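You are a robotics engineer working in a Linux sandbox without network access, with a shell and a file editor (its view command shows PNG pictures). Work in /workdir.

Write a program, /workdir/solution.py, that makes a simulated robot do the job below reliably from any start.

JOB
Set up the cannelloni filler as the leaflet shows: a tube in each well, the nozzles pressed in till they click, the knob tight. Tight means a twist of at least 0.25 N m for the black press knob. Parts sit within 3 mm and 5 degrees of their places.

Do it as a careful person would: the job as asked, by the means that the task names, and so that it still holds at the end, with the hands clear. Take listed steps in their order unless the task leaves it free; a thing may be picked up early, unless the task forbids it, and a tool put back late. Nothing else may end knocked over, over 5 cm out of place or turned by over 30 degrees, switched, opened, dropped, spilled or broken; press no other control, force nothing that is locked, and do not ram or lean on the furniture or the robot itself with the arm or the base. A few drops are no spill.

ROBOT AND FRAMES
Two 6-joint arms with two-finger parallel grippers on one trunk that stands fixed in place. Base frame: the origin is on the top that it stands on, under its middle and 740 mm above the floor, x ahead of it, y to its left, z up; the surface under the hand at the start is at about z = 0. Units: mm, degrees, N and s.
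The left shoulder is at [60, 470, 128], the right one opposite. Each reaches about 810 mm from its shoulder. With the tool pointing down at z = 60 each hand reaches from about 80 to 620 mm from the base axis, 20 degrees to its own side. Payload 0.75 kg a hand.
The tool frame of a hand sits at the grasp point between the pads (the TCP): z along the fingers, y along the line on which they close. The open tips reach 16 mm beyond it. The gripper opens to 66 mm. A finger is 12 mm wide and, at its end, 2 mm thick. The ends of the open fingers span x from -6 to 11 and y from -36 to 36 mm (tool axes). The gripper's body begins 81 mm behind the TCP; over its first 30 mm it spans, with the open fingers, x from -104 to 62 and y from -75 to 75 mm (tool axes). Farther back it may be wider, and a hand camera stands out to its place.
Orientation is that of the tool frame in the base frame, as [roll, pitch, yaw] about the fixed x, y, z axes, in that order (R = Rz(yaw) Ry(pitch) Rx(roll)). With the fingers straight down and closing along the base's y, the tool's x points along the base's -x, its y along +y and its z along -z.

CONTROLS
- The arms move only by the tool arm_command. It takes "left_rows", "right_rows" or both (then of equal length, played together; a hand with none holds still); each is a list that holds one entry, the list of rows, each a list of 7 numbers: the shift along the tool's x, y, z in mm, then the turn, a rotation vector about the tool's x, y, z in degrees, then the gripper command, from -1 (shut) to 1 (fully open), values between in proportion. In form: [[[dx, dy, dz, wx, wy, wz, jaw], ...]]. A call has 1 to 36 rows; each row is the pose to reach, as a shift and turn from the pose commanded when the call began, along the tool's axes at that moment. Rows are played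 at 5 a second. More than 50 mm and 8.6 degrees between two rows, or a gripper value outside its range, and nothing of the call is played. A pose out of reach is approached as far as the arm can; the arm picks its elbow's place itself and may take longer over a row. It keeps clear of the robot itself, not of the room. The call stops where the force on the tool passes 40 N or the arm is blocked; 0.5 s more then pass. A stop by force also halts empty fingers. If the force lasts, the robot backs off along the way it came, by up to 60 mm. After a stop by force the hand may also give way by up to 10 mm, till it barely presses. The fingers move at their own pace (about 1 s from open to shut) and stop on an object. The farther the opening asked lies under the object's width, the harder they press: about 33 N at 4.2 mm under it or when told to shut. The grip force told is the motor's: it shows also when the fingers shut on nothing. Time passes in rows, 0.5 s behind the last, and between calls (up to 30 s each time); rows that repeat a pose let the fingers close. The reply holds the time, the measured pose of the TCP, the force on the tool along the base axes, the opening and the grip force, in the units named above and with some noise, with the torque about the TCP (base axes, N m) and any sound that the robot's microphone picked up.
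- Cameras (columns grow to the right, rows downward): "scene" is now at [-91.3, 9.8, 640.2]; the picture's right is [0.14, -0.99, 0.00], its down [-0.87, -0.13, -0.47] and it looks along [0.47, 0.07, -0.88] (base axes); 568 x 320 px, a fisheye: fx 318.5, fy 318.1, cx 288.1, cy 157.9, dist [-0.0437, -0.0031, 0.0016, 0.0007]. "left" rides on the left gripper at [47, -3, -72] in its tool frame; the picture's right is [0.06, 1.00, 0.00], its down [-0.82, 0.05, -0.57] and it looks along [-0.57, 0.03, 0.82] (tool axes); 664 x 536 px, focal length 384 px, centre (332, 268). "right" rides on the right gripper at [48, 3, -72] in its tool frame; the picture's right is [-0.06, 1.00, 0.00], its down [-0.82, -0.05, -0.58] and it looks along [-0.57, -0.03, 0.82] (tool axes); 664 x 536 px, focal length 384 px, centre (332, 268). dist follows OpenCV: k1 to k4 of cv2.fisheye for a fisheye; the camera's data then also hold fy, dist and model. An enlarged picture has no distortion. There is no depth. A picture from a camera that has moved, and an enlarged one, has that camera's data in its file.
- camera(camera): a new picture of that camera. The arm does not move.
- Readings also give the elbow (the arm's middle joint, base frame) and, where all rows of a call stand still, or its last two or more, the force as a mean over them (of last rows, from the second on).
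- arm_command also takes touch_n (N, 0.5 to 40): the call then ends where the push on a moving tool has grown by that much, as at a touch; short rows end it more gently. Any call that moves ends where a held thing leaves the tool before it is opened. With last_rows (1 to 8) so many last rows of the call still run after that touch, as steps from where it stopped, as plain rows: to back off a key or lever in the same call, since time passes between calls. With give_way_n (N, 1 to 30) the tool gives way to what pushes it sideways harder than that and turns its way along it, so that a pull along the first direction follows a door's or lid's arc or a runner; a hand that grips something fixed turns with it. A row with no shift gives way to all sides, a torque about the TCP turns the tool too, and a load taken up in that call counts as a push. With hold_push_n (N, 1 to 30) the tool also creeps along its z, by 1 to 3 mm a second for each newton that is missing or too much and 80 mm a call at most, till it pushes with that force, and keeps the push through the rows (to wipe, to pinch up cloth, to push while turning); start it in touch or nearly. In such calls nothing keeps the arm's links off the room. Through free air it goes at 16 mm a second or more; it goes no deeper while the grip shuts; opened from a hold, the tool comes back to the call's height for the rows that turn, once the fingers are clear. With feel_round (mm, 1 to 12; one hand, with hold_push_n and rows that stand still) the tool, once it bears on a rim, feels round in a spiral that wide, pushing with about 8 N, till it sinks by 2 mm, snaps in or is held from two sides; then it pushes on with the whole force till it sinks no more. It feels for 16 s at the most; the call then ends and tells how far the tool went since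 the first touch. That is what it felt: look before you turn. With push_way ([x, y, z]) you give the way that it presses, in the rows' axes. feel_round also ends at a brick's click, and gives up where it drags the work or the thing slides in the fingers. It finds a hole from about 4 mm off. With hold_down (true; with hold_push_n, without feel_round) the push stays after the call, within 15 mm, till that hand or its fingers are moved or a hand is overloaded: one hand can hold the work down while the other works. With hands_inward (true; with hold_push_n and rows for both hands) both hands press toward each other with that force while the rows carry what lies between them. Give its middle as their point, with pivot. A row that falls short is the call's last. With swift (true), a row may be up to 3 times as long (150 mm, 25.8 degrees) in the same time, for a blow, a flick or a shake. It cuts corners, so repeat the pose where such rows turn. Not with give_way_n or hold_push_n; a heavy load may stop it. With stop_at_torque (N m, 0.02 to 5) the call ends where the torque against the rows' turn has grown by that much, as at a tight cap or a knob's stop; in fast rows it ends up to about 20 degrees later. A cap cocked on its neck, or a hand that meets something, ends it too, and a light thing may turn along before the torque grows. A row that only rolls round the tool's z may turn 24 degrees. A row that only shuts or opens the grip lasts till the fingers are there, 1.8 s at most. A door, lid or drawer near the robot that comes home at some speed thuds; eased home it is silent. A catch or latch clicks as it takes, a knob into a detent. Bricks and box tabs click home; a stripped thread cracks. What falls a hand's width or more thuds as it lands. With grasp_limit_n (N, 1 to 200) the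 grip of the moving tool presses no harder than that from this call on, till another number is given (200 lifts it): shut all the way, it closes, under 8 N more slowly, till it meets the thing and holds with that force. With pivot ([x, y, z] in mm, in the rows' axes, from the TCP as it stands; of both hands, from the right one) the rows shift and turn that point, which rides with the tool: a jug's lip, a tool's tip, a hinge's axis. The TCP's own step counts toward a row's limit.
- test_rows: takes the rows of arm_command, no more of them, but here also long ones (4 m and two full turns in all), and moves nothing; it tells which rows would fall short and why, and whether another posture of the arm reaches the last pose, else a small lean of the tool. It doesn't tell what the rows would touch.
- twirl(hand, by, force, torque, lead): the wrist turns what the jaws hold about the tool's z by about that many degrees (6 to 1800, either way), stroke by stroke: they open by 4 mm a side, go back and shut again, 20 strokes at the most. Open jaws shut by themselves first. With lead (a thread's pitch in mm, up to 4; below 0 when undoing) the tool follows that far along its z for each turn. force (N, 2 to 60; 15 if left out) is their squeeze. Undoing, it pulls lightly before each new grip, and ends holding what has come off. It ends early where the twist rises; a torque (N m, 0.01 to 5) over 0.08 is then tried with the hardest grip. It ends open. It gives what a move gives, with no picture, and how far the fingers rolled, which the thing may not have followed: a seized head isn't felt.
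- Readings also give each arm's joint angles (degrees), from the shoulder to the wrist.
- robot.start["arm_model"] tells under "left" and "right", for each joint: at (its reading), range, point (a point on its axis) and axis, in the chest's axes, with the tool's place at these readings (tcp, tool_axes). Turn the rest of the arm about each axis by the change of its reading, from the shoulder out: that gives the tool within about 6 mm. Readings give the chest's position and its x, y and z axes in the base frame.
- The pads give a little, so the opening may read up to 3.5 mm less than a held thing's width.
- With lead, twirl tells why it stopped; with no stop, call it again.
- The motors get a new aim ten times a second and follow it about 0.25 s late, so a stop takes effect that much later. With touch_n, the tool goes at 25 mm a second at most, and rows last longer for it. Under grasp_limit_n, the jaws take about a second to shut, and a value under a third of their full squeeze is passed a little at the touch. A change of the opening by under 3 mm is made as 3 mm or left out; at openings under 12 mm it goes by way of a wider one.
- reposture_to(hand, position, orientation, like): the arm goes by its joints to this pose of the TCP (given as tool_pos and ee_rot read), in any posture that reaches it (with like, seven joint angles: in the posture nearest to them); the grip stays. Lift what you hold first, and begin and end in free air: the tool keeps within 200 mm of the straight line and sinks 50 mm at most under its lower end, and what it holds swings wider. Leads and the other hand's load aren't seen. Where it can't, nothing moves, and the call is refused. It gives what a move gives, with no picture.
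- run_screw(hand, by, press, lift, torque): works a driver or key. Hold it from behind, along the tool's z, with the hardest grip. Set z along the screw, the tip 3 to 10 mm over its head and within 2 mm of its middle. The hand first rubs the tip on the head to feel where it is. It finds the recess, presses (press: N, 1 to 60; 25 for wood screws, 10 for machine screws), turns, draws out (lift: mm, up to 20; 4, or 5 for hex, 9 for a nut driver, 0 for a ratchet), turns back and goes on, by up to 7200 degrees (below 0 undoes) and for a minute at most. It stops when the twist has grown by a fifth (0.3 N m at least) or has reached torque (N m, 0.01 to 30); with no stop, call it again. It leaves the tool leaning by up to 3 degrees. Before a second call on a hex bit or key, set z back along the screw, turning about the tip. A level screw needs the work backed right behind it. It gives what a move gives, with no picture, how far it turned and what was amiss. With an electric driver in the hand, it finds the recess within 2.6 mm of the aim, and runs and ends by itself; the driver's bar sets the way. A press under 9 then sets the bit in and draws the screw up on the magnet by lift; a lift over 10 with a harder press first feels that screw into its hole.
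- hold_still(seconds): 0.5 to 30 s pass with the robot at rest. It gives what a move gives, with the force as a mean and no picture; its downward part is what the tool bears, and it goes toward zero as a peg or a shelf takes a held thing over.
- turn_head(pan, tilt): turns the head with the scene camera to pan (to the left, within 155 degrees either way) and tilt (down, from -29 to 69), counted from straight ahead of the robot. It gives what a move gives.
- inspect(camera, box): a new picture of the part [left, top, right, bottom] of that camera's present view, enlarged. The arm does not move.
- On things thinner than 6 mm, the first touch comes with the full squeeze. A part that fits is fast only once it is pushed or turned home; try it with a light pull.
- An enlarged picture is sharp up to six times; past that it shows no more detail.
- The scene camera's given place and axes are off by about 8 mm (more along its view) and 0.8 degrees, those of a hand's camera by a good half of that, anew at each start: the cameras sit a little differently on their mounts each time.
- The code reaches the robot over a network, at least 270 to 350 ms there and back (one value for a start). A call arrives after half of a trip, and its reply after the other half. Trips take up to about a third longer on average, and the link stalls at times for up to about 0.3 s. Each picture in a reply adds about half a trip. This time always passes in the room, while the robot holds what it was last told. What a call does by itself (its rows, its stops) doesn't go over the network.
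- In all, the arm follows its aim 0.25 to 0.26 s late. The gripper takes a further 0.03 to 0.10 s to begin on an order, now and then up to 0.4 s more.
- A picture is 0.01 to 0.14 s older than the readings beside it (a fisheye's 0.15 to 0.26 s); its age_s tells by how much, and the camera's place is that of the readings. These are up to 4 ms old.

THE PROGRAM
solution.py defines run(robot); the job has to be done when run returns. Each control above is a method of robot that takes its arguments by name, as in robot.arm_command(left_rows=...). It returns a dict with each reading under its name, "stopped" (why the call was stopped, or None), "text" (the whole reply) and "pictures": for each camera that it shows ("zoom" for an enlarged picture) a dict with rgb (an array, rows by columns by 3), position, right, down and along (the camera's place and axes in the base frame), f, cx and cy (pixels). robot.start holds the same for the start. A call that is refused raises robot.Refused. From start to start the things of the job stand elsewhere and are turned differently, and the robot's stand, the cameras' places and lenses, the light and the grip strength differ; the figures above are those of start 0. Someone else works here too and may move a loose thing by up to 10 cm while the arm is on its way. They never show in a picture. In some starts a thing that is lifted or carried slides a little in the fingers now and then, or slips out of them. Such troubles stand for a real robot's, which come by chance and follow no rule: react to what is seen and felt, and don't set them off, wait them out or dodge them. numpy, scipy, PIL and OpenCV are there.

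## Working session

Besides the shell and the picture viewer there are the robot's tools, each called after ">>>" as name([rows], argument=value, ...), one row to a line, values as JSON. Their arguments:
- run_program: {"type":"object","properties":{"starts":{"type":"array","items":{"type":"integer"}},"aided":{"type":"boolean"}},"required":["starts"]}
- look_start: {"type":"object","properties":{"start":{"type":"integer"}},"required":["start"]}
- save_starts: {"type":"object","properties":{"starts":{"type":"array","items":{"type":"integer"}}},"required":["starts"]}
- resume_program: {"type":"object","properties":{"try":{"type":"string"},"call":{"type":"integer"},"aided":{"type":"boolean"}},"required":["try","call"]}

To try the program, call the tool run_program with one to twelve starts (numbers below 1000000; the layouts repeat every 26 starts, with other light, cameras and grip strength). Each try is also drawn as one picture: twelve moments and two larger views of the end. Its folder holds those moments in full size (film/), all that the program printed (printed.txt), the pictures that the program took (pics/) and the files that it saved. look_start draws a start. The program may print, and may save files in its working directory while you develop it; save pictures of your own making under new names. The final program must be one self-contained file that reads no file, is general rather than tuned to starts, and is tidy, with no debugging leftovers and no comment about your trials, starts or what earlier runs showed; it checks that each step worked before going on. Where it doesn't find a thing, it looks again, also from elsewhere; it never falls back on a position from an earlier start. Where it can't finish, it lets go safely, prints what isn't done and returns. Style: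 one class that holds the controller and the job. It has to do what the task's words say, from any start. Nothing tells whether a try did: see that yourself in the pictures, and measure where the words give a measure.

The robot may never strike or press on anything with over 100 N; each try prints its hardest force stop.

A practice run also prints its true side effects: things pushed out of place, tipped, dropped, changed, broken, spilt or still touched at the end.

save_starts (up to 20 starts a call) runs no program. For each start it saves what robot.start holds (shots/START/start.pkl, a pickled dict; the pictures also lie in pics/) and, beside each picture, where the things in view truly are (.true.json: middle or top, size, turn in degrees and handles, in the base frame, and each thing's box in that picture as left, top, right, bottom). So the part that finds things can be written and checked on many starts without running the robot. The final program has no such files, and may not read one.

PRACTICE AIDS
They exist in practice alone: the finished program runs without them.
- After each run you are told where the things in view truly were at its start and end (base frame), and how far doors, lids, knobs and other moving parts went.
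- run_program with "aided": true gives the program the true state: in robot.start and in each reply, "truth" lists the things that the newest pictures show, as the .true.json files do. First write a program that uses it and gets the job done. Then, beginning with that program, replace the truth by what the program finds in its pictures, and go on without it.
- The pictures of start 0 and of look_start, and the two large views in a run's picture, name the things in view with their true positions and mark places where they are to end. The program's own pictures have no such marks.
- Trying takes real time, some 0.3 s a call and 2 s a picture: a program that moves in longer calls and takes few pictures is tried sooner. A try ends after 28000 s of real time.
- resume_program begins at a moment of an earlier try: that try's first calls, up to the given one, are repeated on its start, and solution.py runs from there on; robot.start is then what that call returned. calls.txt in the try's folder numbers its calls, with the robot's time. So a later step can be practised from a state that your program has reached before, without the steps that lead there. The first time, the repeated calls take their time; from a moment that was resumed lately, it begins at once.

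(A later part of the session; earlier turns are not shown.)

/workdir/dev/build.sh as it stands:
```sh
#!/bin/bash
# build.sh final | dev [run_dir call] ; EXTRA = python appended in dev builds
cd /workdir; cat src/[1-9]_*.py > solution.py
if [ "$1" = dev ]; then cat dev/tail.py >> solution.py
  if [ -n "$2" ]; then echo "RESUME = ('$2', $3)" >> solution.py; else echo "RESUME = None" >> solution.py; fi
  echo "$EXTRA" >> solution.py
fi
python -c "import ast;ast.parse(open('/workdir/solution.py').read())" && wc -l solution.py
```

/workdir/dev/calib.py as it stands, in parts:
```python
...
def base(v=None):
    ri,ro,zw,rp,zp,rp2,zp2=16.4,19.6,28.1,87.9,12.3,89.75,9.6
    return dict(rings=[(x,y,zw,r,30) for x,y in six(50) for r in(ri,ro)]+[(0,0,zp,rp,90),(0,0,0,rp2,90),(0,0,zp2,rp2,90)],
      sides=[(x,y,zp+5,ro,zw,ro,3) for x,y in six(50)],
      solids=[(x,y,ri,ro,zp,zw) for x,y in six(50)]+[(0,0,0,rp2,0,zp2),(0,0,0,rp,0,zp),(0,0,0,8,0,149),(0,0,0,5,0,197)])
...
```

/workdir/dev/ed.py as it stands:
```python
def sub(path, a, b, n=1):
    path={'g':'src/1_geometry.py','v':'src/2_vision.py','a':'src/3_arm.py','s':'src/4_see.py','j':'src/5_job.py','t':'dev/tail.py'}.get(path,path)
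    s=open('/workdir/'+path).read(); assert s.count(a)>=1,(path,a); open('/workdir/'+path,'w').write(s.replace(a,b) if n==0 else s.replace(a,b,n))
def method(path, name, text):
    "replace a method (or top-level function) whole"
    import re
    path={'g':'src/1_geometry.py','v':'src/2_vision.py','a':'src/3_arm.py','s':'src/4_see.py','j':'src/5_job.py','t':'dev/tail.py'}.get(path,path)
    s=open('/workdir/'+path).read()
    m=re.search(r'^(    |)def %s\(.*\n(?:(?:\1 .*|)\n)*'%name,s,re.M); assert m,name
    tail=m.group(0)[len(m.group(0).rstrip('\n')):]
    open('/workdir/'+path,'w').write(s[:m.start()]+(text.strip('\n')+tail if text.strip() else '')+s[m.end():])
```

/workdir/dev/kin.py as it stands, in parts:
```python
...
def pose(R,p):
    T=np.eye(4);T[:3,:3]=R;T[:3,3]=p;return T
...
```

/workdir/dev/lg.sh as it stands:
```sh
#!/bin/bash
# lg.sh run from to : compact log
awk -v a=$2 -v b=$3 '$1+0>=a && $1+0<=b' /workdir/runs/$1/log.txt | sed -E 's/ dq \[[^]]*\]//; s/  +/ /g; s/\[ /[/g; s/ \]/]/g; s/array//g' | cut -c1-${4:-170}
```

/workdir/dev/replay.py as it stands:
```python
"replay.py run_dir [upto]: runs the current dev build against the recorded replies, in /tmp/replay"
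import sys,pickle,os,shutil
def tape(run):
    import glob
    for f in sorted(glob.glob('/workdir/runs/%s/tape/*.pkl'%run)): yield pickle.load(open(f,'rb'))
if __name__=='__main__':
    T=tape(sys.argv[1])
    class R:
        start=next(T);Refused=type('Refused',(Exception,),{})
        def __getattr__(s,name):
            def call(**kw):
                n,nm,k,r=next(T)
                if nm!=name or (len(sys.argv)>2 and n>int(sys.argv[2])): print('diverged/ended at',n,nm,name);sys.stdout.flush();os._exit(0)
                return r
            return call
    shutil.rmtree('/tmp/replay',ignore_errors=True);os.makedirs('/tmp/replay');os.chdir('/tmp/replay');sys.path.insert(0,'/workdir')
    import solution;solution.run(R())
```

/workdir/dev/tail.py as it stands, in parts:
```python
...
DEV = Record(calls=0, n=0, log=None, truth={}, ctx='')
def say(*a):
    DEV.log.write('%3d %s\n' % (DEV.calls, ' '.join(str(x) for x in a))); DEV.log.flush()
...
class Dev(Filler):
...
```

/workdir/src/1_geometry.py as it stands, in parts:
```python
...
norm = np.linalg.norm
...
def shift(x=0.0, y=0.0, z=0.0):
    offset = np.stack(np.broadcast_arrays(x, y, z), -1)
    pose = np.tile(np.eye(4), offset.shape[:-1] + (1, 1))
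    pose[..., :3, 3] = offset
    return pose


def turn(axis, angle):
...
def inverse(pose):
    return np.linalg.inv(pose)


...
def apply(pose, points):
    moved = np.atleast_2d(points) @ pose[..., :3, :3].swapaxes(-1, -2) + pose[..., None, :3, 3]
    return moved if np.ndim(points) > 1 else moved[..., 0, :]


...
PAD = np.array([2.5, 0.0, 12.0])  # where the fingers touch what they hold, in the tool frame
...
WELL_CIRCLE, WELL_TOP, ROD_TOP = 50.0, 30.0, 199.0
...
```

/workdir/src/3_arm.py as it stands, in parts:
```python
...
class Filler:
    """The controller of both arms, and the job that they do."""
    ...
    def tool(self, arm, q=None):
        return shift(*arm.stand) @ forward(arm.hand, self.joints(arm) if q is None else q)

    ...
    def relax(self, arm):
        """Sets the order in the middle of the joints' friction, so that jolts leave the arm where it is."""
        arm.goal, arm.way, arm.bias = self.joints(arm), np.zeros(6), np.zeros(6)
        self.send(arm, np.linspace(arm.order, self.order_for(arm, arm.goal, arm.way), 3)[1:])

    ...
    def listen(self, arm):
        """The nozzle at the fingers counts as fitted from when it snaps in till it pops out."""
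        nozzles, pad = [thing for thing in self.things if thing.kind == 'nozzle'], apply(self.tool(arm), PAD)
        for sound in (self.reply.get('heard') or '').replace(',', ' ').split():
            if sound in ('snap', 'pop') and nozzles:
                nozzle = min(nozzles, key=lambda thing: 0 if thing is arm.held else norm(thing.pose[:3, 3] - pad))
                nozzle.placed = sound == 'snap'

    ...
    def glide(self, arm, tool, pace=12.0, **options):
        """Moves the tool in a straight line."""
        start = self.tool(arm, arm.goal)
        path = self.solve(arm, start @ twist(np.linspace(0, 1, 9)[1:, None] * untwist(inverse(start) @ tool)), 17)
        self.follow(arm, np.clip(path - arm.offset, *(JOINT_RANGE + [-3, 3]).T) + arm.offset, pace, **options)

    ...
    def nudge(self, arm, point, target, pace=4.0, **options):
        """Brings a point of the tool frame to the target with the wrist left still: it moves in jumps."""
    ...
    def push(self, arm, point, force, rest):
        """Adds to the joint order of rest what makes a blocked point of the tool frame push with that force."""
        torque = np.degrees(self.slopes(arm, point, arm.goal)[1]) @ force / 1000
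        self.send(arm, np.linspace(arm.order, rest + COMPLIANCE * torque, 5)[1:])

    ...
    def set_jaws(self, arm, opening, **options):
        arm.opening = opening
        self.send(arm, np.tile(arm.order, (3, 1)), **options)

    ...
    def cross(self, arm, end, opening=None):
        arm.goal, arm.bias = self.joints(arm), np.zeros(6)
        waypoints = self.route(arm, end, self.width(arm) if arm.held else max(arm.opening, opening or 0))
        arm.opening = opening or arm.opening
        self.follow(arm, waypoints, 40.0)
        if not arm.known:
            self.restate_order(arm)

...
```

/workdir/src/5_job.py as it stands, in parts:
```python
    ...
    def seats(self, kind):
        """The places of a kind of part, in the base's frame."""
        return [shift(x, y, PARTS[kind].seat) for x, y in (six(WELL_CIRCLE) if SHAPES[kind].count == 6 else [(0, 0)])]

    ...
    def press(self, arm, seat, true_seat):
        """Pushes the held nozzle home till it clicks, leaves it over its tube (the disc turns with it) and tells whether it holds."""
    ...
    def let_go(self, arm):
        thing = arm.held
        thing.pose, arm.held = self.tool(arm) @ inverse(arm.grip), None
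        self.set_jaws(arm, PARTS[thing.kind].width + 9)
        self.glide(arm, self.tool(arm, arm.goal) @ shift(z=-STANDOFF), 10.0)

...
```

```bash
cd /workdir && bash dev/build.sh final; for s in 219 222 213 221 223 206; do echo == $s; grep -E "INJECT|heard|PRESS|LOWER (disc|sleeve)|SETBACK|wiggle" runs/063_start$s/log.txt | sed -E 's/TEXT arm_command None //; s/ pad .*//; s/  +/ /g' | cut -c1-50 | tr '\n' ';'; echo; done; for s in 219 222 221; do n=$(grep "INJECT disc" runs/063_start$s/log.txt | awk '{print $1}'); bash dev/lg.sh 063_start$s $n $((n+14)) | grep -v "fit\|skew"; done; cat dev/yaw.py
```

```text
1893 solution.py
== 219
197 LOWER sleeve True;214 INJECT disc turn;226 lower/wiggle l 32;226 LOWER disc False;234 LOWER disc True;256 heard: snap;257 INJECT rise;258 PRESS 1 True;282 heard: snap;283 PRESS 2 True;305 heard: snap;307 PRESS 3 True;307 INJECT pull at let go;354 heard: snap;356 PRESS 4 True;394 heard: snap;395 INJECT setback;395 SETBACK Setback: test setback after the click.;437 heard: snap;438 PRESS 6 True;445 SETBACK Setback: the barrel is not where it wa;463 lower/wiggle r 23;
== 222
176 LOWER sleeve True;191 INJECT disc turn;196 lower/wiggle l 23;196 LOWER disc False;205 LOWER disc True;224 heard: snap;225 INJECT rise;226 INJECT rise;227 PRESS 1 True;245 heard: snap;246 PRESS 2 True;266 heard: snap;267 PRESS 3 True;267 INJECT pull at let go;295 heard: snap;296 PRESS 4 True;330 heard: snap;331 INJECT setback;331 SETBACK Setback: test setback after the click.;371 heard: snap;373 PRESS 6 True;383 SETBACK Setback: the right arm was stopped: st;408 lower/wiggle r 22;
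== 213
192 LOWER sleeve True;209 INJECT disc turn;221 lower/wiggle l 24;221 LOWER disc False;241 LOWER disc True;268 heard: snap;269 INJECT rise;270 INJECT rise;271 PRESS 1 True;293 heard: snap;297 PRESS 2 True;320 heard: snap;321 PRESS 3 True;321 INJECT pull at let go;343 heard: snap;344 PRESS 4 True;380 heard: snap;381 INJECT setback;381 SETBACK Setback: test setback after the click.;418 heard: snap;422 PRESS 6 True;440 lower/wiggle r 23;
== 221
130 SETBACK Setback: the left arm was stopped: sto;192 LOWER sleeve True;211 INJECT disc turn;215 lower/wiggle l 23;215 LOWER disc False;223 LOWER disc True;245 heard: snap;246 INJECT rise;247 INJECT rise;248 INJECT rise;249 PRESS 1 True;275 heard: snap;276 PRESS 2 True;305 heard: snap;307 PRESS 3 True;307 INJECT pull at let go;334 heard: snap;335 PRESS 4 True;378 heard: snap;379 INJECT setback;379 SETBACK Setback: test setback after the click.;421 heard: snap;422 PRESS 6 True;442 lower/wiggle r 22;481 lower/wiggle r 23;500 lower/wiggle r 24;
== 223
180 lower/wiggle l 23;183 LOWER sleeve True;198 INJECT disc turn;203 lower/wiggle l 23;203 LOWER disc False;212 LOWER disc True;234 heard: snap;235 INJECT rise;236 PRESS 1 True;261 heard: snap;262 PRESS 2 True;287 heard: snap;289 PRESS 3 True;289 INJECT pull at let go;317 heard: snap;318 PRESS 4 True;360 heard: snap;361 INJECT setback;361 SETBACK Setback: test setback after the click.;399 heard: snap;400 PRESS 6 True;421 lower/wiggle r 22;
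== 206
164 LOWER sleeve True;179 INJECT disc turn;183 lower/wiggle l 23;183 LOWER disc False;190 LOWER disc True;210 heard: snap;211 INJECT rise;212 INJECT rise;213 PRESS 1 True;234 heard: snap;235 PRESS 2 True;253 heard: snap;254 PRESS 3 True;254 INJECT pull at let go;279 heard: snap;281 PRESS 4 True;316 heard: snap;317 INJECT setback;317 SETBACK Setback: test setback after the click.;357 heard: snap;358 PRESS 6 True;376 lower/wiggle r 22;405 SETBACK Setback: the knob is not where it was.;
214 _nudge/nudge l 8 pad [325.2 -89.7 223.4] err [-0.5 -0.5 -0.4] F [5.8 -17.4 3.1] w 31.0 33.2
214 INJECT disc turn
215 _lower/glide l 22 pad [323.7 -80.4 217.9] err [0.9 -0.2 -0.5] F [1.9 -7.7 4.5] w 31.0 32.9
216 _nudge/nudge l 11 pad [324. -81.6 218.] err [0. 2.9 14.3] F [-1.2 7.7 2.5] w 31.0 32.7
217 _nudge/nudge l 10 pad [324.9 -83.7 217.8] err [0.8 1.6 11.] F [-2.6 3.6 11.2] w 31.0 33.4
218 _nudge/nudge l 10 pad [325.1 -87.2 173.] err [1. -1.5 -35.8] F [1.5 -0.2 -5.4] w 31.0 33.4
219 _nudge/nudge l 20 pad [322.5 -86.6 234.4] err [-2.6 1.6 10.6] F [1.4 -2.2 -4.6] w 31.0 33.5
220 _nudge/nudge l 16 pad [324.3 -86.3 193.7] err [0.7 -3.1 -4.6] F [4.2 -13.5 3.6] w 31.0 33.5
221 _nudge/nudge l 15 pad [324.5 -83.7 231.7] err [-0.4 4.5 8.8] F [-1.2 -1.4 -3.8] w 31.0 33.1
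222 _nudge/nudge l 14 pad [324.4 -86.4 191.3] err [0.4 -1.9 -12.3] F [3.7 -10.9 1.] w 31.0 33.2
223 _nudge/nudge l 16 pad [323.1 -86.1 233.4] err [-1.9 2.2 9.5] F [1.1 -2.2 -4.1] w 31.0 32.8
224 _nudge/nudge l 11 pad [323.7 -87.4 213.] err [-1.5 1.4 2.2] F [-2.1 5.2 -4.2] w 31.0 33.3
225 lower/glide l 22 pad [326.2 -90.8 174.2] err [0.7 -1.7 16.3] F [1.1 -8.9 4.6] w 31.0 33.2
226 lower/wiggle l 32 pad [326.9 -91.4 171.6] err [1.4 -2.2 13.7] F [2.8 -15.3 4.1] w 30.7 32.7
226 LOWER disc False
227 put/glide l 21 pad [325.1 -90. 241.3] err [-0.4 -0.8 8.4] F [-3. 9.5 -8.5] w 30.7 32.9
191 _nudge/nudge l 3 pad [326.5 11.3 224.3] err [-0.3 -0.1 -1.3] F [-6.6 7.3 -6.] w 30.8 29.9
191 INJECT disc turn
192 _lower/glide l 16 pad [329.8 11.7 223.8] err [2.9 0.2 -1.3] F [6.5 -7.6 1.3] w 30.8 30.5
193 _nudge/nudge l 3 pad [326.8 11.2 223.8] err [-0. -0.2 0.] F [7. -8.4 0.5] w 30.8 29.7
194 _nudge/nudge l 5 pad [327.1 10.7 214.5] err [0.1 -0.2 2.4] F [1.2 -0.6 0.9] w 30.8 30.6
195 lower/glide l 11 pad [327.4 9.7 172.3] err [0.5 -1.8 13.2] F [-1.4 3.5 12.6] w 30.8 30.2
196 lower/wiggle l 23 pad [327.3 10. 167.6] err [0.4 -1.4 8.5] F [5.2 -5.7 3.7] w 30.8 30.0
196 LOWER disc False
197 put/glide l 16 pad [323.9 11.5 236.1] err [-2.8 0. 1.9] F [-6.6 8. -6.9] w 30.8 29.8
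199 put/glide l 5 pad [328.7 10.5 224.3] err [1.9 -0.9 -0.7] F [8.4 -8.6 1.5] w 30.8 29.9
200 _nudge/nudge l 3 pad [328.2 11.2 224.2] err [1.3 -0.2 -0.1] F [8.4 -8.2 1.4] w 30.8 30.4
201 _nudge/nudge l 3 pad [326.7 12.3 224.5] err [-0.1 0.8 0.3] F [2.6 -2.7 -2.5] w 30.8 30.1
202 _nudge/nudge l 3 pad [326.6 11. 226.4] err [-0.2 -0.4 1.9] F [-6.5 7.6 -5.2] w 30.8 30.8
203 _nudge/nudge l 6 pad [327.2 10.7 211.3] err [-0.1 -0.3 -0.7] F [-0.4 2.1 0.2] w 30.8 29.4
204 lower/glide l 11 pad [326.6 11.3 159.6] err [-0.2 -0.1 0.6] F [1.7 -0.4 1.9] w 30.8 29.6
205 lower/glide l 7 pad [326.4 11.3 130.3] err [-0.4 -0.1 0.7] F [1.1 -0.3 1.2] w 30.8 30.0
205 LOWER disc True
211 _nudge/nudge l 3 pad [319. 12.7 226.7] err [-0.4 0.3 0.5] F [7.9 -8.9 1.1] w 30.9 33.0
211 INJECT disc turn
212 _lower/glide l 16 pad [318.9 12.4 225.] err [-0.3 -0. -0.7] F [4.9 -6.5 -1.3] w 30.9 33.3
213 _nudge/nudge l 6 pad [319.3 13.5 214.7] err [-0.4 1.6 1.9] F [0.6 -0.3 1.4] w 30.9 33.6
214 lower/glide l 11 pad [318.8 12.4 168.7] err [-0.4 -0. 9.] F [-1.3 3.2 11.9] w 30.9 33.1
215 lower/wiggle l 23 pad [318.5 12.2 168.9] err [-0.7 -0.3 9.1] F [4.9 -7.1 3.] w 30.9 33.3
215 LOWER disc False
216 put/glide l 16 pad [316.8 12.9 236.] err [-2.6 0.6 1.3] F [-5.8 6.3 -5.8] w 30.9 32.7
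218 put/glide l 4 pad [319.5 11.1 228.] err [0.1 -1.1 2.4] F [5.9 -8.8 0.6] w 30.9 32.6
219 _nudge/nudge l 3 pad [321. 12.3 223.6] err [1.6 0.3 -2.3] F [6.7 -7.8 2.] w 30.9 33.2
220 _nudge/nudge l 3 pad [318.7 12.5 224.5] err [-0.6 0.4 -1.2] F [7.7 -7.9 1.4] w 30.9 33.2
221 _nudge/nudge l 5 pad [319.6 11.6 214.9] err [-0.1 -0.1 2.3] F [1.3 -1.1 1.8] w 30.9 32.5
222 lower/glide l 11 pad [319.6 11.7 160.9] err [0.2 -0.5 1.2] F [1.3 -1.3 1.] w 30.9 32.9
223 lower/glide l 7 pad [319.3 11.8 134.3] err [-0.1 -0.4 4.2] F [-0.4 1.2 2.5] w 30.9 32.7
223 LOWER disc True
225 let_go/set_jaws l 3 pad [319.4 11.6 134.3] err [-0. -0.6 4.2] F [-1. 1.7 1.2] w 40.8 0.1
"yaw.py run...: the disc's true skew over a run"
import sys,re; sys.path.insert(0,'/workdir/dev')
from replay import tape
for run in sys.argv[1:]:
    adv={int(l.split()[0]):l.split()[2] for l in open('/workdir/runs/%s/log.txt'%run) if ' ADVANCE ' in l}
    t=tape(run); s=next(t); base=None; out=[]; last=None
    off=min(adv) if min(adv)>0 else 0
    for e in t:
        for x in e[3].get('truth') or []:
            if 'base' in x['name'] or 'stand' in x['name']: base=x['yaw']
            if 'disc' in x['name'] and 120<x['centre'][2]<127: last=x['yaw']
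        if e[0] in adv and last is not None: out.append('%s:%d'%(adv[e[0]][:3],(last-(base or 0)+30)%60-30))
    print(run,base,' '.join(out),'end',last is not None and (last-(base or 0)+30)%60-30)
```

```bash
cd /workdir && python dev/yaw.py 063_start223 063_start206 063_start222; grep ADVANCE runs/063_start222/log.txt | awk '{printf "%s:%s ",$1,$3}'; echo; cat > dev/extra_pry.py <<'E'
DEV.k = Counter()
def pry(self, arm):
    home = self.tool(arm, arm.goal); pad = shift(*apply(home, PAD)); rest = arm.order
    out = apply(home, PAD) - self.base.pose[:3, 3]; a = np.degrees(np.arctan2(out[1], out[0]))
    for size in (5, 9, 13):
        for axis, sign in ((X, 1), (X, -1), (Y, 1), (Y, -1)):
            if arm.held.placed:
                say('INJECT pry', size, axis, sign)
                self.glide(arm, shift(z=3) @ pad @ turn(Z, a) @ turn(axis, sign * size) @ turn(Z, -a) @ inverse(pad) @ home, 8.0)
    self.glide(arm, shift(z=2) @ home, 8.0)
def _press(self, arm, seat, true_seat):
    DEV.k['press'] += 1
    if DEV.k['press'] in (1, 6): true_seat = shift(*(2.5 * np.cross([0, 0, 1], seat[:3, 3] - self.base.pose[:3, 3]) / WELL_CIRCLE)) @ true_seat
    r = Filler.press(self, arm, seat, true_seat); say('PRESS', DEV.k['press'], r); return r
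def _nudge(self, arm, point, target, *a, **k):
    if traceback.extract_stack()[-2].name == 'press' and DEV.k['press'] in (1, 6): return pry(self, arm)
    Filler.nudge(self, arm, point, target, *a, **k)
_let_go = Dev.let_go
def _letgo(self, arm):
    if arm.held.kind == 'nozzle' and arm.held.placed and DEV.k['press'] in (4, 9): pry(self, arm)
    _let_go(self, arm)
Dev.press, Dev.nudge, Dev.let_go = _press, _nudge, _letgo
_to_do = Filler.to_do
Dev.to_do = lambda self: [s for s in _to_do(self) if s not in ('barrel', 'piston', 'knob', 'tightening')]
E
n=$(grep "ADVANCE nozzle" runs/063_start222/log.txt | head -1 | awk '{print $1}'); echo $n; EXTRA="$(cat dev/extra_pry.py)" bash dev/build.sh dev 063_start222 $n
```

```text
063_start223 None noz:-30 noz:-28 noz:29 noz:-28 noz:-29 noz:-29 noz:-28 noz:-28 bar:-30 pis:-29 kno:-29 tig:-29 end -28.0
063_start206 None noz:-30 noz:-27 noz:-28 noz:-30 noz:-30 noz:-30 noz:-30 noz:-30 bar:28 pis:-29 kno:-29 kno:-29 kno:-29 tig:-29 end -29.0
063_start222 None noz:-30 noz:-27 noz:-27 noz:-29 noz:-29 noz:-29 noz:-29 noz:-29 bar:-29 bar:-29 pis:-29 kno:-29 tig:-29 end -29.0
0:preparing 35:tube 56:tube 78:tube 100:tube 122:tube 142:tube 159:sleeve 180:disc 209:nozzle 230:nozzle 249:nozzle 273:nozzle 299:nozzle 312:nozzle 338:nozzle 353:nozzle 376:barrel 390:barrel 421:piston 442:knob 460:tightening 
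209
2051 solution.py
```

>>> resume_program(try="063_start222", call=209, aided=true)

```text
start 222: the program ran to its end; ended at 1125 s after 235 calls; force stops 0; side effects: none; picture: runs/064_start222/film.png
truly, at the start (base frame, mm): cannelloni tube middle [268.0, 307.0, 45.0], turned 111.0 degrees; cannelloni tube middle [470.0, 155.0, 45.0], turned 54.0 degrees; cannelloni tube middle [121.0, 323.0, 45.0], turned -128.0 degrees; cannelloni tube middle [267.0, 366.0, 45.0], turned 97.0 degrees; cannelloni tube middle [141.0, 117.0, 45.0], turned -23.0 degrees; cannelloni tube middle [330.0, 337.0, 45.0], turned 103.0 degrees; black spacer sleeve middle [352.0, 405.0, 48.0], turned -169.0 degrees; white nozzle disc middle [482.0, 327.0, 15.0], turned 83.0 degrees; clear barrel middle [305.0, -439.0, 28.0], turned -88.0 degrees; blue piston middle [435.0, -170.0, 20.0], turned -88.0 degrees; red nozzle middle [87.0, -228.0, 10.0], turned -115.0 degrees; red nozzle middle [154.0, -128.0, 10.0], turned 33.0 degrees; red nozzle middle [339.0, -282.0, 10.0], turned -1.0 degrees; red nozzle middle [161.0, 1.0, 10.0], turned 103.0 degrees; red nozzle middle [223.0, -294.0, 10.0], turned -165.0 degrees; red nozzle middle [437.0, -454.0, 10.0], turned 174.0 degrees
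truly, at the end (base frame, mm): cannelloni tube middle [325.0, -40.0, 59.0], turned 61.0 degrees; cannelloni tube middle [280.0, 34.0, 59.0], turned 62.0 degrees; cannelloni tube middle [282.0, -15.0, 59.0], turned -157.0 degrees; black spacer sleeve middle [326.0, 10.0, 62.0], turned -8.0 degrees; white nozzle disc middle [325.0, 10.0, 125.0], turned -86.0 degrees; clear barrel middle [305.0, -439.0, 28.0], turned -88.0 degrees; blue piston middle [435.0, -170.0, 20.0], turned -88.0 degrees; red nozzle middle [321.0, 60.0, 111.0], turned 68.0 degrees; red nozzle middle [284.0, -19.0, 112.0], turned -137.0 degrees; red nozzle middle [366.0, 38.0, 111.0], turned 59.0 degrees; red nozzle middle [329.0, -40.0, 112.0], turned -57.0 degrees; red nozzle middle [223.0, -294.0, 10.0], turned -165.0 degrees; red nozzle middle [370.0, -12.0, 111.0], turned -55.0 degrees; black press knob middle [419.0, -319.0, 10.0], turned 101.0 degrees; nozzle block middle [265.0, -190.0, 17.0], turned -90.0 degrees
[427] Setback: the left arm was stopped: stopped in row 16 (left hand): the held thing left the tool; the commanded pose is now the measured one.
[428] Setback: the nozzle slipped out.
[429] Setback: the nozzle slipped out.
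[430] Setback: the nozzle slipped out.
[431] Setback: the nozzle slipped out.
[432] Setback: the nozzle slipped out.
[433] Setback: the nozzle slipped out.
[434] Setback: the nozzle slipped out.
[435] Setback: the nozzle slipped out.
[436] Setback: the nozzle slipped out.
[437] Setback: the nozzle slipped out.
[438] Setback: the nozzle slipped out.
[439] Setback: the nozzle slipped out.
[440] Setback: the nozzle slipped out.
[441] Setback: the nozzle slipped out.
[442] Setback: the nozzle slipped out.
[444] Not done: 1 nozzle.
[444] placed 13 cpu 14 wall 933
```

```bash
cd /workdir && grep -E "INJECT|heard|PRESS|SETBACK|FOUND|ADVANCE" runs/064_start222/log.txt | sed -E 's/TEXT arm_command None //; s/ pad .*//; s/  +/ /g; s/INJECT pry/p/; s/ cpu.*//' | cut -c1-50 | tr '\n' ';'; echo; bash dev/lg.sh 064_start222 220 242 | grep -v "fit\|skew"; python - <<'E'
import sys,glob; sys.path.insert(0,'dev')
from ed import sub
sub('j','''        if arm.held and arm.held.placed:
            self.relax(arm)
            self.let_go(arm)
''','''        if arm.held and arm.held.placed:
            nozzle, arm.held = arm.held, None
            nozzle.pose = min(self.base.pose @ self.seats('nozzle'), key=lambda seat: norm((seat - nozzle.pose)[:2, 3]))
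''')
E
```

```text
209 ADVANCE nozzle;223 heard: snap;224 p 5 0 1;225 p 5 0 -1;226 p 5 1 1;227 p 5 1 -1;228 p 9 0 1;229 p 9 0 -1;230 p 9 1 1;231 p 9 1 -1;232 p 13 0 1;233 p 13 0 -1;234 p 13 1 1;235 p 13 1 -1;237 p 5 0 1;238 p 5 0 -1;239 p 5 1 1;240 p 5 1 -1;241 p 9 0 1;242 p 9 0 -1;243 p 9 1 1;244 p 9 1 -1;245 p 13 0 1;246 p 13 0 -1;247 p 13 1 1;248 p 13 1 -1;250 p 5 0 1;251 p 5 0 -1;252 p 5 1 1;253 p 5 1 -1;254 p 9 0 1;255 p 9 0 -1;256 p 9 1 1;257 p 9 1 -1;258 p 13 0 1;259 p 13 0 -1;260 p 13 1 1;261 p 13 1 -1;263 p 5 0 1;264 p 5 0 -1;265 p 5 1 1;266 p 5 1 -1;267 p 9 0 1;268 p 9 0 -1;269 p 9 1 1;270 p 9 1 -1;271 p 13 0 1;272 p 13 0 -1;273 p 13 1 1;274 p 13 1 -1;276 PRESS 1 True;279 ADVANCE nozzle;297 heard: snap;298 PRESS 2 True;301 ADVANCE nozzle;314 PRESS 3 False;322 heard: snap;323 PRESS 4 True;323 p 5 0 1;324 p 5 0 -1;325 p 5 1 1;326 p 5 1 -1;327 p 9 0 1;328 p 9 0 -1;329 p 9 1 1;330 p 9 1 -1;331 p 13 0 1;332 p 13 0 -1;333 p 13 1 1;334 p 13 1 -1;339 ADVANCE nozzle;356 heard: snap;357 PRESS 5 True;360 ADVANCE nozzle;374 ADVANCE nozzle;391 heard: snap;392 p 5 0 1;393 p 5 0 -1;394 p 5 1 1;395 p 5 1 -1;396 p 9 0 1;397 p 9 0 -1;398 p 9 1 1;399 p 9 1 -1;400 p 13 0 1;401 p 13 0 -1;402 p 13 1 1;403 p 13 1 -1;405 p 5 0 1;406 p 5 0 -1;407 p 5 1 1;408 p 5 1 -1;409 p 9 0 1;410 p 9 0 -1;411 p 9 1 1;412 p 9 1 -1;413 p 13 0 1;414 p 13 0 -1;415 p 13 1 1;416 p 13 1 -1;418 p 5 0 1;419 p 5 0 -1;420 p 5 1 1;421 p 5 1 -1;422 p 9 0 1;423 p 9 0 -1;424 p 9 1 1;425 p 9 1 -1;426 p 13 0 1;427 SETBACK Setback: the left arm was stopped: sto;428 SETBACK Setback: the nozzle slipped out.;429 SETBACK Setback: the nozzle slipped out.;430 SETBACK Setback: the nozzle slipped out.;431 SETBACK Setback: the nozzle slipped out.;432 SETBACK Setback: the nozzle slipped out.;433 SETBACK Setback: the nozzle slipped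 out.;434 SETBACK Setback: the nozzle slipped out.;435 SETBACK Setback: the nozzle slipped out.;436 SETBACK Setback: the nozzle slipped out.;437 SETBACK Setback: the nozzle slipped out.;438 SETBACK Setback: the nozzle slipped out.;439 SETBACK Setback: the nozzle slipped out.;440 SETBACK Setback: the nozzle slipped out.;441 SETBACK Setback: the nozzle slipped out.;442 SETBACK Setback: the nozzle slipped out.;
220 _nudge/nudge l 6 pad [326.2 59.6 148.3] err [-0.1 -1.1 0.3] F [-2.9 2.7 1.2] w 22.4 29.9
221 lower/glide l 6 pad [326.4 61.1 127.5] err [0.7 -0.4 1.1] F [1. -1.1 3.4] w 22.4 29.9
222 press/push l 4 pad [325.9 61.3 124.8] err [0.2 -0.2 -1.7] F [3. -0.2 12.5] w 22.4 30.3
223 TEXT arm_command None heard: snap
223 press/push l 4 pad [326.4 61.5 123.5] err [0.6 0. -3.] F [2.2 -0.3 15.7] w 22.4 30.6
224 press/push l 4 pad [326.7 61.5 123.7] err [0.9 0. -2.8] F [0.7 1.5 3.7] w 22.4 29.7
224 INJECT pry 5 0 1
225 pry/glide l 6 pad [326.5 61.7 125.7] err [-0.1 0.2 -1.] F [-3.5 0.4 -4.4] w 22.4 30.2
225 INJECT pry 5 0 -1
226 pry/glide l 10 pad [326.5 61.7 125.9] err [-0.2 0.2 -0.8] F [7.6 -7.8 -2.8] w 22.8 30.3
226 INJECT pry 5 1 1
227 pry/glide l 8 pad [326.3 61.8 126.9] err [-0.3 0.3 0.2] F [0.3 -1.2 0.9] w 22.8 29.7
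227 INJECT pry 5 1 -1
228 pry/glide l 10 pad [326.8 61.8 128.9] err [0.1 0.3 2.2] F [-4.2 4.4 -1.2] w 22.4 30.3
228 INJECT pry 9 0 1
229 pry/glide l 10 pad [326.9 61.9 127.8] err [0.2 0.4 1.1] F [-5. 4.6 -2.8] w 23.2 29.9
229 INJECT pry 9 0 -1
230 pry/glide l 16 pad [327.1 62.1 126.9] err [0.4 0.5 0.2] F [6.8 -4.7 -0.1] w 23.2 29.8
230 INJECT pry 9 1 1
231 pry/glide l 12 pad [325.1 62. 127.1] err [-1.6 0.4 0.4] F [0.1 -0.7 0.8] w 23.2 30.3
231 INJECT pry 9 1 -1
232 pry/glide l 17 pad [326.6 61.9 129.] err [-0. 0.3 2.3] F [-4.8 4.8 -1.7] w 22.4 30.0
232 INJECT pry 13 0 1
233 pry/glide l 14 pad [327.1 62.2 128.7] err [0.5 0.7 2.] F [1.6 -1.7 1.8] w 23.6 29.7
233 INJECT pry 13 0 -1
234 pry/glide l 22 pad [327.1 62.5 127.7] err [0.4 0.9 1.] F [4.9 -2.4 0.1] w 23.6 30.3
234 INJECT pry 13 1 1
235 pry/glide l 17 pad [326.5 62.5 127.7] err [-0.2 0.9 1.] F [-1.9 1.2 2.9] w 22.8 30.2
235 INJECT pry 13 1 -1
236 pry/glide l 23 pad [327.7 62. 130.5] err [1.1 0.5 3.8] F [-4.8 4.9 -1.1] w 22.4 29.7
237 pry/glide l 12 pad [327.3 62.1 127.] err [0.6 0.6 1.3] F [7.1 -5.5 0.8] w 22.4 30.2
237 INJECT pry 5 0 1
238 pry/glide l 6 pad [327.2 62.2 128.9] err [-0. 0.1 -1.1] F [-5.5 0.9 -3.9] w 22.4 29.5
238 INJECT pry 5 0 -1
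239 pry/glide l 10 pad [326.6 61.9 129.] err [-0.7 -0.2 -1.] F [5.6 -5.1 -1.3] w 22.4 29.9
239 INJECT pry 5 1 1
240 pry/glide l 8 pad [326.6 62.3 128.2] err [-0.7 0.2 -1.8] F [1.8 -1.5 0.6] w 22.4 29.4
240 INJECT pry 5 1 -1
241 pry/glide l 10 pad [327. 62. 131.4] err [-0.3 -0.1 1.4] F [-5.6 4.6 0.1] w 22.4 30.3
241 INJECT pry 9 0 1
242 pry/glide l 10 pad [327.3 62.1 130.7] err [-0. -0. 0.7] F [-5. 4.8 -0.3] w 22.8 30.3
242 INJECT pry 9 0 -1
```

```bash
cd /workdir && cat > dev/extra_fake.py <<'E'
DEV.k = Counter(); DEV.fake = ''
HELD, LATE, SLIP, STOP = (1, 7), (3, 8), (5,), (6,)
def _press(self, arm, seat, true_seat):
    DEV.k['press'] += 1
    if DEV.k['press'] in HELD + SLIP + STOP: true_seat = shift(*(4 * np.cross([0, 0, 1], seat[:3, 3] - self.base.pose[:3, 3]) / WELL_CIRCLE)) @ true_seat
    r = Filler.press(self, arm, seat, true_seat); say('PRESS', DEV.k['press'], r); return r
def _push(self, arm, point, force, rest):
    if DEV.k['press'] in HELD + LATE and force.any(): force = force * 0; DEV.fake = 'snap'
    Filler.push(self, arm, point, force, rest)
def _nudge(self, arm, point, target, *a, **k):
    if traceback.extract_stack()[-2].name == 'press':
        if DEV.k['press'] in HELD: DEV.fake = 'pop'; target = apply(self.tool(arm), point)
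        if DEV.k['press'] in STOP: raise RuntimeError('test setback after the click')
        if DEV.k['press'] in SLIP:
            held, arm.held = arm.held, None
            self.set_jaws(arm, 33); self.glide(arm, self.tool(arm, arm.goal) @ shift(z=-20), 8.0); self.set_jaws(arm, 0.0); arm.held = held
            raise RuntimeError('test slip after the click')
    Filler.nudge(self, arm, point, target, *a, **k)
_let_go = Dev.let_go
def _letgo(self, arm):
    if arm.held.kind == 'nozzle' and arm.held.placed and DEV.k['press'] in LATE: DEV.fake = 'pop'
    _let_go(self, arm)
def _listen(self, arm):
    if DEV.fake: say('FAKE', DEV.fake); self.reply = dict(self.reply, heard=DEV.fake); DEV.fake = ''
    Filler.listen(self, arm)
Dev.press, Dev.nudge, Dev.let_go, Dev.push, Dev.listen = _press, _nudge, _letgo, _push, _listen
E
EXTRA="$(cat dev/extra_fake.py)" bash dev/build.sh dev
```

```text
2053 solution.py
```

>>> run_program(starts=[219,222,217,223,206,220], aided=true)

```text
start 219: the program ran to its end; ended at 1494 s after 660 calls; force stops 0; side effects: none; picture: runs/065_start219/film.png
truly, at the start (base frame, mm): cannelloni tube middle [395.0, 92.0, 45.0], turned 134.0 degrees; cannelloni tube middle [248.0, 336.0, 45.0], turned -177.0 degrees; cannelloni tube middle [84.0, 318.0, 45.0], turned -72.0 degrees; cannelloni tube middle [335.0, 344.0, 45.0], turned -42.0 degrees; cannelloni tube middle [262.0, 159.0, 45.0], turned -154.0 degrees; cannelloni tube middle [71.0, 165.0, 45.0], turned 177.0 degrees; black spacer sleeve middle [128.0, 194.0, 48.0], turned -10.0 degrees; white nozzle disc middle [458.0, 248.0, 15.0], turned -2.0 degrees; clear barrel middle [242.0, -520.0, 28.0], turned 111.0 degrees; blue piston middle [406.0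, -271.0, 20.0], turned -97.0 degrees; red nozzle middle [360.0, -488.0, 10.0], turned -173.0 degrees; red nozzle middle [467.0, -112.0, 10.0], turned -52.0 degrees; red nozzle middle [95.0, -285.0, 10.0], turned 81.0 degrees; red nozzle middle [135.0, -47.0, 10.0], turned 155.0 degrees; red nozzle middle [420.0, -557.0, 10.0], turned -115.0 degrees; red nozzle middle [574.0, -361.0, 10.0], turned -32.0 degrees
truly, at the end (base frame, mm): cannelloni tube middle [282.0, -115.0, 59.0], turned -72.0 degrees; cannelloni tube middle [327.0, -40.0, 59.0], turned 59.0 degrees; cannelloni tube middle [370.0, -64.0, 59.0], turned 162.0 degrees; cannelloni tube middle [324.0, -140.0, 59.0], turned -87.0 degrees; cannelloni tube middle [281.0, -65.0, 59.0], turned -136.0 degrees; black spacer sleeve middle [325.0, -89.0, 62.0], turned -100.0 degrees; white nozzle disc middle [325.0, -89.0, 125.0], turned 90.0 degrees; clear barrel middle [325.0, -90.0, 145.0], turned 2.0 degrees; blue piston middle [326.0, -89.0, 160.0], turned -117.0 degrees; red nozzle middle [369.0, -114.0, 111.0], turned -41.0 degrees; red nozzle middle [325.0, -39.0, 111.0], turned 79.0 degrees; red nozzle middle [282.0, -65.0, 111.0], turned 7.0 degrees; red nozzle middle [368.0, -64.0, 111.0], turned 55.0 degrees; red nozzle middle [325.0, -139.0, 111.0], turned -71.0 degrees; red nozzle middle [282.0, -115.0, 111.0], turned -143.0 degrees; black press knob middle [325.0, -90.0, 189.0], turned -123.0 degrees
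[192] Setback: the disc is not where it was.
[272] Setback: the nozzle is not in its place.
[318] Setback: test slip after the click.
[410] Setback: the nozzle is not in its place.
[660] The filler is set up.
[660] placed 17 cpu 96 wall 1607

start 222: the program ran to its end; ended at 1397 s after 637 calls; force stops 0; side effects: none; picture: runs/065_start222/film.png
truly, at the start (base frame, mm): cannelloni tube middle [268.0, 307.0, 45.0], turned 111.0 degrees; cannelloni tube middle [470.0, 155.0, 45.0], turned 54.0 degrees; cannelloni tube middle [121.0, 323.0, 45.0], turned -128.0 degrees; cannelloni tube middle [267.0, 366.0, 45.0], turned 97.0 degrees; cannelloni tube middle [141.0, 117.0, 45.0], turned -23.0 degrees; cannelloni tube middle [330.0, 337.0, 45.0], turned 103.0 degrees; black spacer sleeve middle [352.0, 405.0, 48.0], turned -169.0 degrees; white nozzle disc middle [482.0, 327.0, 15.0], turned 83.0 degrees; clear barrel middle [305.0, -439.0, 28.0], turned -88.0 degrees; blue piston middle [435.0, -170.0, 20.0], turned -88.0 degrees; red nozzle middle [87.0, -228.0, 10.0], turned -115.0 degrees; red nozzle middle [154.0, -128.0, 10.0], turned 33.0 degrees; red nozzle middle [339.0, -282.0, 10.0], turned -1.0 degrees; red nozzle middle [161.0, 1.0, 10.0], turned 103.0 degrees; red nozzle middle [223.0, -294.0, 10.0], turned -165.0 degrees; red nozzle middle [437.0, -454.0, 10.0], turned 174.0 degrees
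truly, at the end (base frame, mm): cannelloni tube middle [282.0, -14.0, 59.0], turned -4.0 degrees; cannelloni tube middle [281.0, 35.0, 59.0], turned -153.0 degrees; cannelloni tube middle [326.0, -41.0, 59.0], turned -118.0 degrees; white nozzle disc middle [325.0, 10.0, 125.0], turned 91.0 degrees; clear barrel middle [325.0, 11.0, 145.0], turned 162.0 degrees; blue piston middle [325.0, 11.0, 160.0], turned 27.0 degrees; red nozzle middle [282.0, -16.0, 111.0], turned -136.0 degrees; red nozzle middle [369.0, -15.0, 111.0], turned -21.0 degrees; red nozzle middle [281.0, 34.0, 111.0], turned 133.0 degrees; red nozzle middle [326.0, -40.0, 111.0], turned -74.0 degrees; black press knob middle [325.0, 10.0, 189.0], turned 8.0 degrees; nozzle block middle [265.0, -190.0, 17.0], turned -90.0 degrees
[231] Setback: the nozzle is not in its place.
[279] Setback: test slip after the click.
[302] Setback: test setback after the click.
[352] Setback: the nozzle is not in its place.
[637] The filler is set up.
[637] placed 17 cpu 97 wall 1591

start 217: the program ran to its end; ended at 1338 s after 617 calls; force stops 0; side effects: none; picture: runs/065_start217/film.png
truly, at the start (base frame, mm): cannelloni tube middle [149.0, 290.0, 45.0], turned 4.0 degrees; cannelloni tube middle [355.0, 120.0, 45.0], turned 91.0 degrees; cannelloni tube middle [208.0, 383.0, 45.0], turned 158.0 degrees; cannelloni tube middle [74.0, 313.0, 45.0], turned -174.0 degrees; cannelloni tube middle [306.0, 125.0, 45.0], turned 43.0 degrees; cannelloni tube middle [82.0, 12.0, 45.0], turned -153.0 degrees; black spacer sleeve middle [148.0, 146.0, 48.0], turned 107.0 degrees; white nozzle disc middle [407.0, 322.0, 15.0], turned -156.0 degrees; clear barrel middle [251.0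, -502.0, 28.0], turned -43.0 degrees; blue piston middle [384.0, -247.0, 20.0], turned -88.0 degrees; red nozzle middle [36.0, -303.0, 10.0], turned -146.0 degrees; red nozzle middle [245.0, -363.0, 10.0], turned -58.0 degrees; red nozzle middle [118.0, -350.0, 10.0], turned -55.0 degrees; red nozzle middle [89.0, -100.0, 10.0], turned -106.0 degrees; red nozzle middle [431.0, -5.0, 10.0], turned -97.0 degrees; red nozzle middle [288.0, -227.0, 10.0], turned -88.0 degrees
truly, at the end (base frame, mm): cannelloni tube middle [233.0, -15.0, 59.0], turned 94.0 degrees; cannelloni tube middle [318.0, -15.0, 59.0], turned 106.0 degrees; cannelloni tube middle [274.0, 10.0, 59.0], turned -117.0 degrees; cannelloni tube middle [233.0, -65.0, 59.0], turned 73.0 degrees; cannelloni tube middle [318.0, -65.0, 59.0], turned 145.0 degrees; black spacer sleeve middle [275.0, -40.0, 62.0], turned 136.0 degrees; white nozzle disc middle [275.0, -40.0, 125.0], turned -150.0 degrees; clear barrel middle [275.0, -39.0, 145.0], turned -149.0 degrees; blue piston middle [275.0, -39.0, 160.0], turned -98.0 degrees; red nozzle middle [275.0, -90.0, 111.0], turned -61.0 degrees; red nozzle middle [232.0, -65.0, 111.0], turned -130.0 degrees; red nozzle middle [318.0, -65.0, 111.0], turned -65.0 degrees; red nozzle middle [319.0, -15.0, 111.0], turned -15.0 degrees; red nozzle middle [275.0, 10.0, 111.0], turned 71.0 degrees; red nozzle middle [232.0, -15.0, 111.0], turned 138.0 degrees; black press knob middle [275.0, -40.0, 189.0], turned -102.0 degrees
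[269] Setback: the nozzle is not in its place.
[321] Setback: test slip after the click.
[343] Setback: test setback after the click.
[393] Setback: the nozzle is not in its place.
[617] The filler is set up.
[617] placed 17 cpu 96 wall 1485

start 223: the program ran to its end; ended at 1411 s after 635 calls; force stops 0; side effects: none; picture: runs/065_start223/film.png
truly, at the start (base frame, mm): cannelloni tube middle [289.0, 311.0, 45.0], turned -30.0 degrees; cannelloni tube middle [162.0, 207.0, 45.0], turned -174.0 degrees; cannelloni tube middle [171.0, 279.0, 45.0], turned -161.0 degrees; cannelloni tube middle [227.0, 231.0, 45.0], turned -113.0 degrees; cannelloni tube middle [239.0, 440.0, 45.0], turned 12.0 degrees; cannelloni tube middle [294.0, 185.0, 45.0], turned 23.0 degrees; black spacer sleeve middle [346.0, 421.0, 48.0], turned -89.0 degrees; white nozzle disc middle [445.0, 295.0, 15.0], turned -90.0 degrees; clear barrel middle [381.0, -361.0, 28.0], turned 95.0 degrees; blue piston middle [429.0, -152.0, 20.0], turned -9.0 degrees; red nozzle middle [272.0, -264.0, 10.0], turned -71.0 degrees; red nozzle middle [151.0, 46.0, 10.0], turned 161.0 degrees; red nozzle middle [90.0, -105.0, 10.0], turned 52.0 degrees; red nozzle middle [97.0, -208.0, 10.0], turned 31.0 degrees; red nozzle middle [476.0, 50.0, 10.0], turned -133.0 degrees; red nozzle middle [162.0, -46.0, 10.0], turned -60.0 degrees
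truly, at the end (base frame, mm): cannelloni tube middle [281.0, 85.0, 59.0], turned -116.0 degrees; cannelloni tube middle [326.0, 11.0, 59.0], turned 33.0 degrees; cannelloni tube middle [281.0, 35.0, 59.0], turned 179.0 degrees; white nozzle disc middle [325.0, 61.0, 125.0], turned -90.0 degrees; clear barrel middle [325.0, 62.0, 145.0], turned -13.0 degrees; blue piston middle [325.0, 60.0, 160.0], turned 56.0 degrees; red nozzle middle [325.0, 11.0, 111.0], turned -72.0 degrees; red nozzle middle [368.0, 36.0, 111.0], turned -46.0 degrees; red nozzle middle [281.0, 36.0, 111.0], turned -161.0 degrees; black press knob middle [325.0, 61.0, 189.0], turned 133.0 degrees; nozzle block middle [265.0, -140.0, 17.0], turned -90.0 degrees
[258] Setback: the nozzle is not in its place.
[307] Setback: test slip after the click.
[335] Setback: test setback after the click.
[376] Setback: the nozzle is not in its place.
[462] Setback: the barrel is not where it was.
[635] The filler is set up.
[635] placed 17 cpu 107 wall 1582

start 206: the program ran to its end; ended at 1423 s after 647 calls; force stops 0; side effects: none; picture: runs/065_start206/film.png
truly, at the start (base frame, mm): cannelloni tube middle [143.0, 198.0, 45.0], turned -72.0 degrees; cannelloni tube middle [247.0, 330.0, 45.0], turned -15.0 degrees; cannelloni tube middle [248.0, 226.0, 45.0], turned -95.0 degrees; cannelloni tube middle [418.0, 179.0, 45.0], turned -152.0 degrees; cannelloni tube middle [267.0, 498.0, 45.0], turned 42.0 degrees; cannelloni tube middle [92.0, 119.0, 45.0], turned 74.0 degrees; black spacer sleeve middle [408.0, 41.0, 48.0], turned -62.0 degrees; white nozzle disc middle [368.0, 305.0, 15.0], turned -84.0 degrees; clear barrel middle [255.0, -325.0, 28.0],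 turned -90.0 degrees; blue piston middle [374.0, -162.0, 20.0], turned -94.0 degrees; red nozzle middle [100.0, -150.0, 10.0], turned -117.0 degrees; red nozzle middle [13.0, -267.0, 10.0], turned 78.0 degrees; red nozzle middle [28.0, -156.0, 10.0], turned 40.0 degrees; red nozzle middle [65.0, -247.0, 10.0], turned -156.0 degrees; red nozzle middle [369.0, -349.0, 10.0], turned -86.0 degrees; red nozzle middle [120.0, -60.0, 10.0], turned -53.0 degrees
truly, at the end (base frame, mm): cannelloni tube middle [232.0, 36.0, 59.0], turned 68.0 degrees; cannelloni tube middle [230.0, 85.0, 59.0], turned 108.0 degrees; cannelloni tube middle [274.0, 10.0, 59.0], turned 57.0 degrees; white nozzle disc middle [275.0, 60.0, 125.0], turned 92.0 degrees; clear barrel middle [276.0, 61.0, 145.0], turned 146.0 degrees; blue piston middle [275.0, 60.0, 160.0], turned -164.0 degrees; red nozzle middle [232.0, 34.0, 111.0], turned -130.0 degrees; red nozzle middle [276.0, 10.0, 111.0], turned -91.0 degrees; red nozzle middle [231.0, 84.0, 111.0], turned 168.0 degrees; red nozzle middle [319.0, 36.0, 111.0], turned -44.0 degrees; black press knob middle [275.0, 60.0, 189.0], turned -92.0 degrees; nozzle block middle [215.0, -140.0, 17.0], turned -90.0 degrees
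[250] Setback: the nozzle is not in its place.
[287] Setback: test slip after the click.
[329] Setback: the nozzle is not in its place.
[647] The filler is set up.
[647] placed 17 cpu 101 wall 1534

start 220: the program ran to its end; ended at 1453 s after 654 calls; force stops 0; side effects: none; picture: runs/065_start220/film.png
truly, at the start (base frame, mm): cannelloni tube middle [175.0, 151.0, 45.0], turned 114.0 degrees; cannelloni tube middle [269.0, 71.0, 45.0], turned -174.0 degrees; cannelloni tube middle [244.0, 225.0, 45.0], turned -79.0 degrees; cannelloni tube middle [118.0, 355.0, 45.0], turned 170.0 degrees; cannelloni tube middle [104.0, 39.0, 45.0], turned -144.0 degrees; cannelloni tube middle [328.0, 135.0, 45.0], turned -163.0 degrees; black spacer sleeve middle [312.0, 240.0, 48.0], turned -135.0 degrees; white nozzle disc middle [482.0, 258.0, 15.0], turned 9.0 degrees; clear barrel middle [250.0, -526.0, 28.0], turned -63.0 degrees; blue piston middle [405.0, -292.0, 20.0], turned -90.0 degrees; red nozzle middle [102.0, -167.0, 10.0], turned -60.0 degrees; red nozzle middle [204.0, 35.0, 10.0], turned 111.0 degrees; red nozzle middle [56.0, -333.0, 10.0], turned -168.0 degrees; red nozzle middle [189.0, -326.0, 10.0], turned 96.0 degrees; red nozzle middle [114.0, -280.0, 10.0], turned -168.0 degrees; red nozzle middle [84.0, -107.0, 10.0], turned 7.0 degrees
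truly, at the end (base frame, mm): cannelloni tube middle [274.0, -41.0, 59.0], turned 153.0 degrees; cannelloni tube middle [232.0, -66.0, 59.0], turned 14.0 degrees; cannelloni tube middle [231.0, -115.0, 59.0], turned -81.0 degrees; white nozzle disc middle [275.0, -90.0, 125.0], turned -90.0 degrees; clear barrel middle [276.0, -90.0, 145.0], turned -172.0 degrees; blue piston middle [275.0, -89.0, 160.0], turned -100.0 degrees; red nozzle middle [275.0, -40.0, 111.0], turned 65.0 degrees; red nozzle middle [319.0, -115.0, 111.0], turned -49.0 degrees; red nozzle middle [232.0, -66.0, 111.0], turned 153.0 degrees; red nozzle middle [318.0, -65.0, 111.0], turned 95.0 degrees; red nozzle middle [275.0, -140.0, 111.0], turned -75.0 degrees; red nozzle middle [232.0, -116.0, 111.0], turned 164.0 degrees; black press knob middle [275.0, -90.0, 189.0], turned 90.0 degrees; nozzle block middle [261.0, -290.0, 17.0], turned -94.0 degrees; leaflet middle [584.0, -91.0, 133.0], turned -90.0 degrees; filler foot middle [275.0, -90.0, 99.0], turned -90.0 degrees
[275] Setback: the nozzle is not in its place.
[341] Setback: test slip after the click.
[380] Setback: test setback after the click.
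[430] Setback: the nozzle is not in its place.
[654] The filler is set up.
[654] placed 17 cpu 98 wall 1455
```

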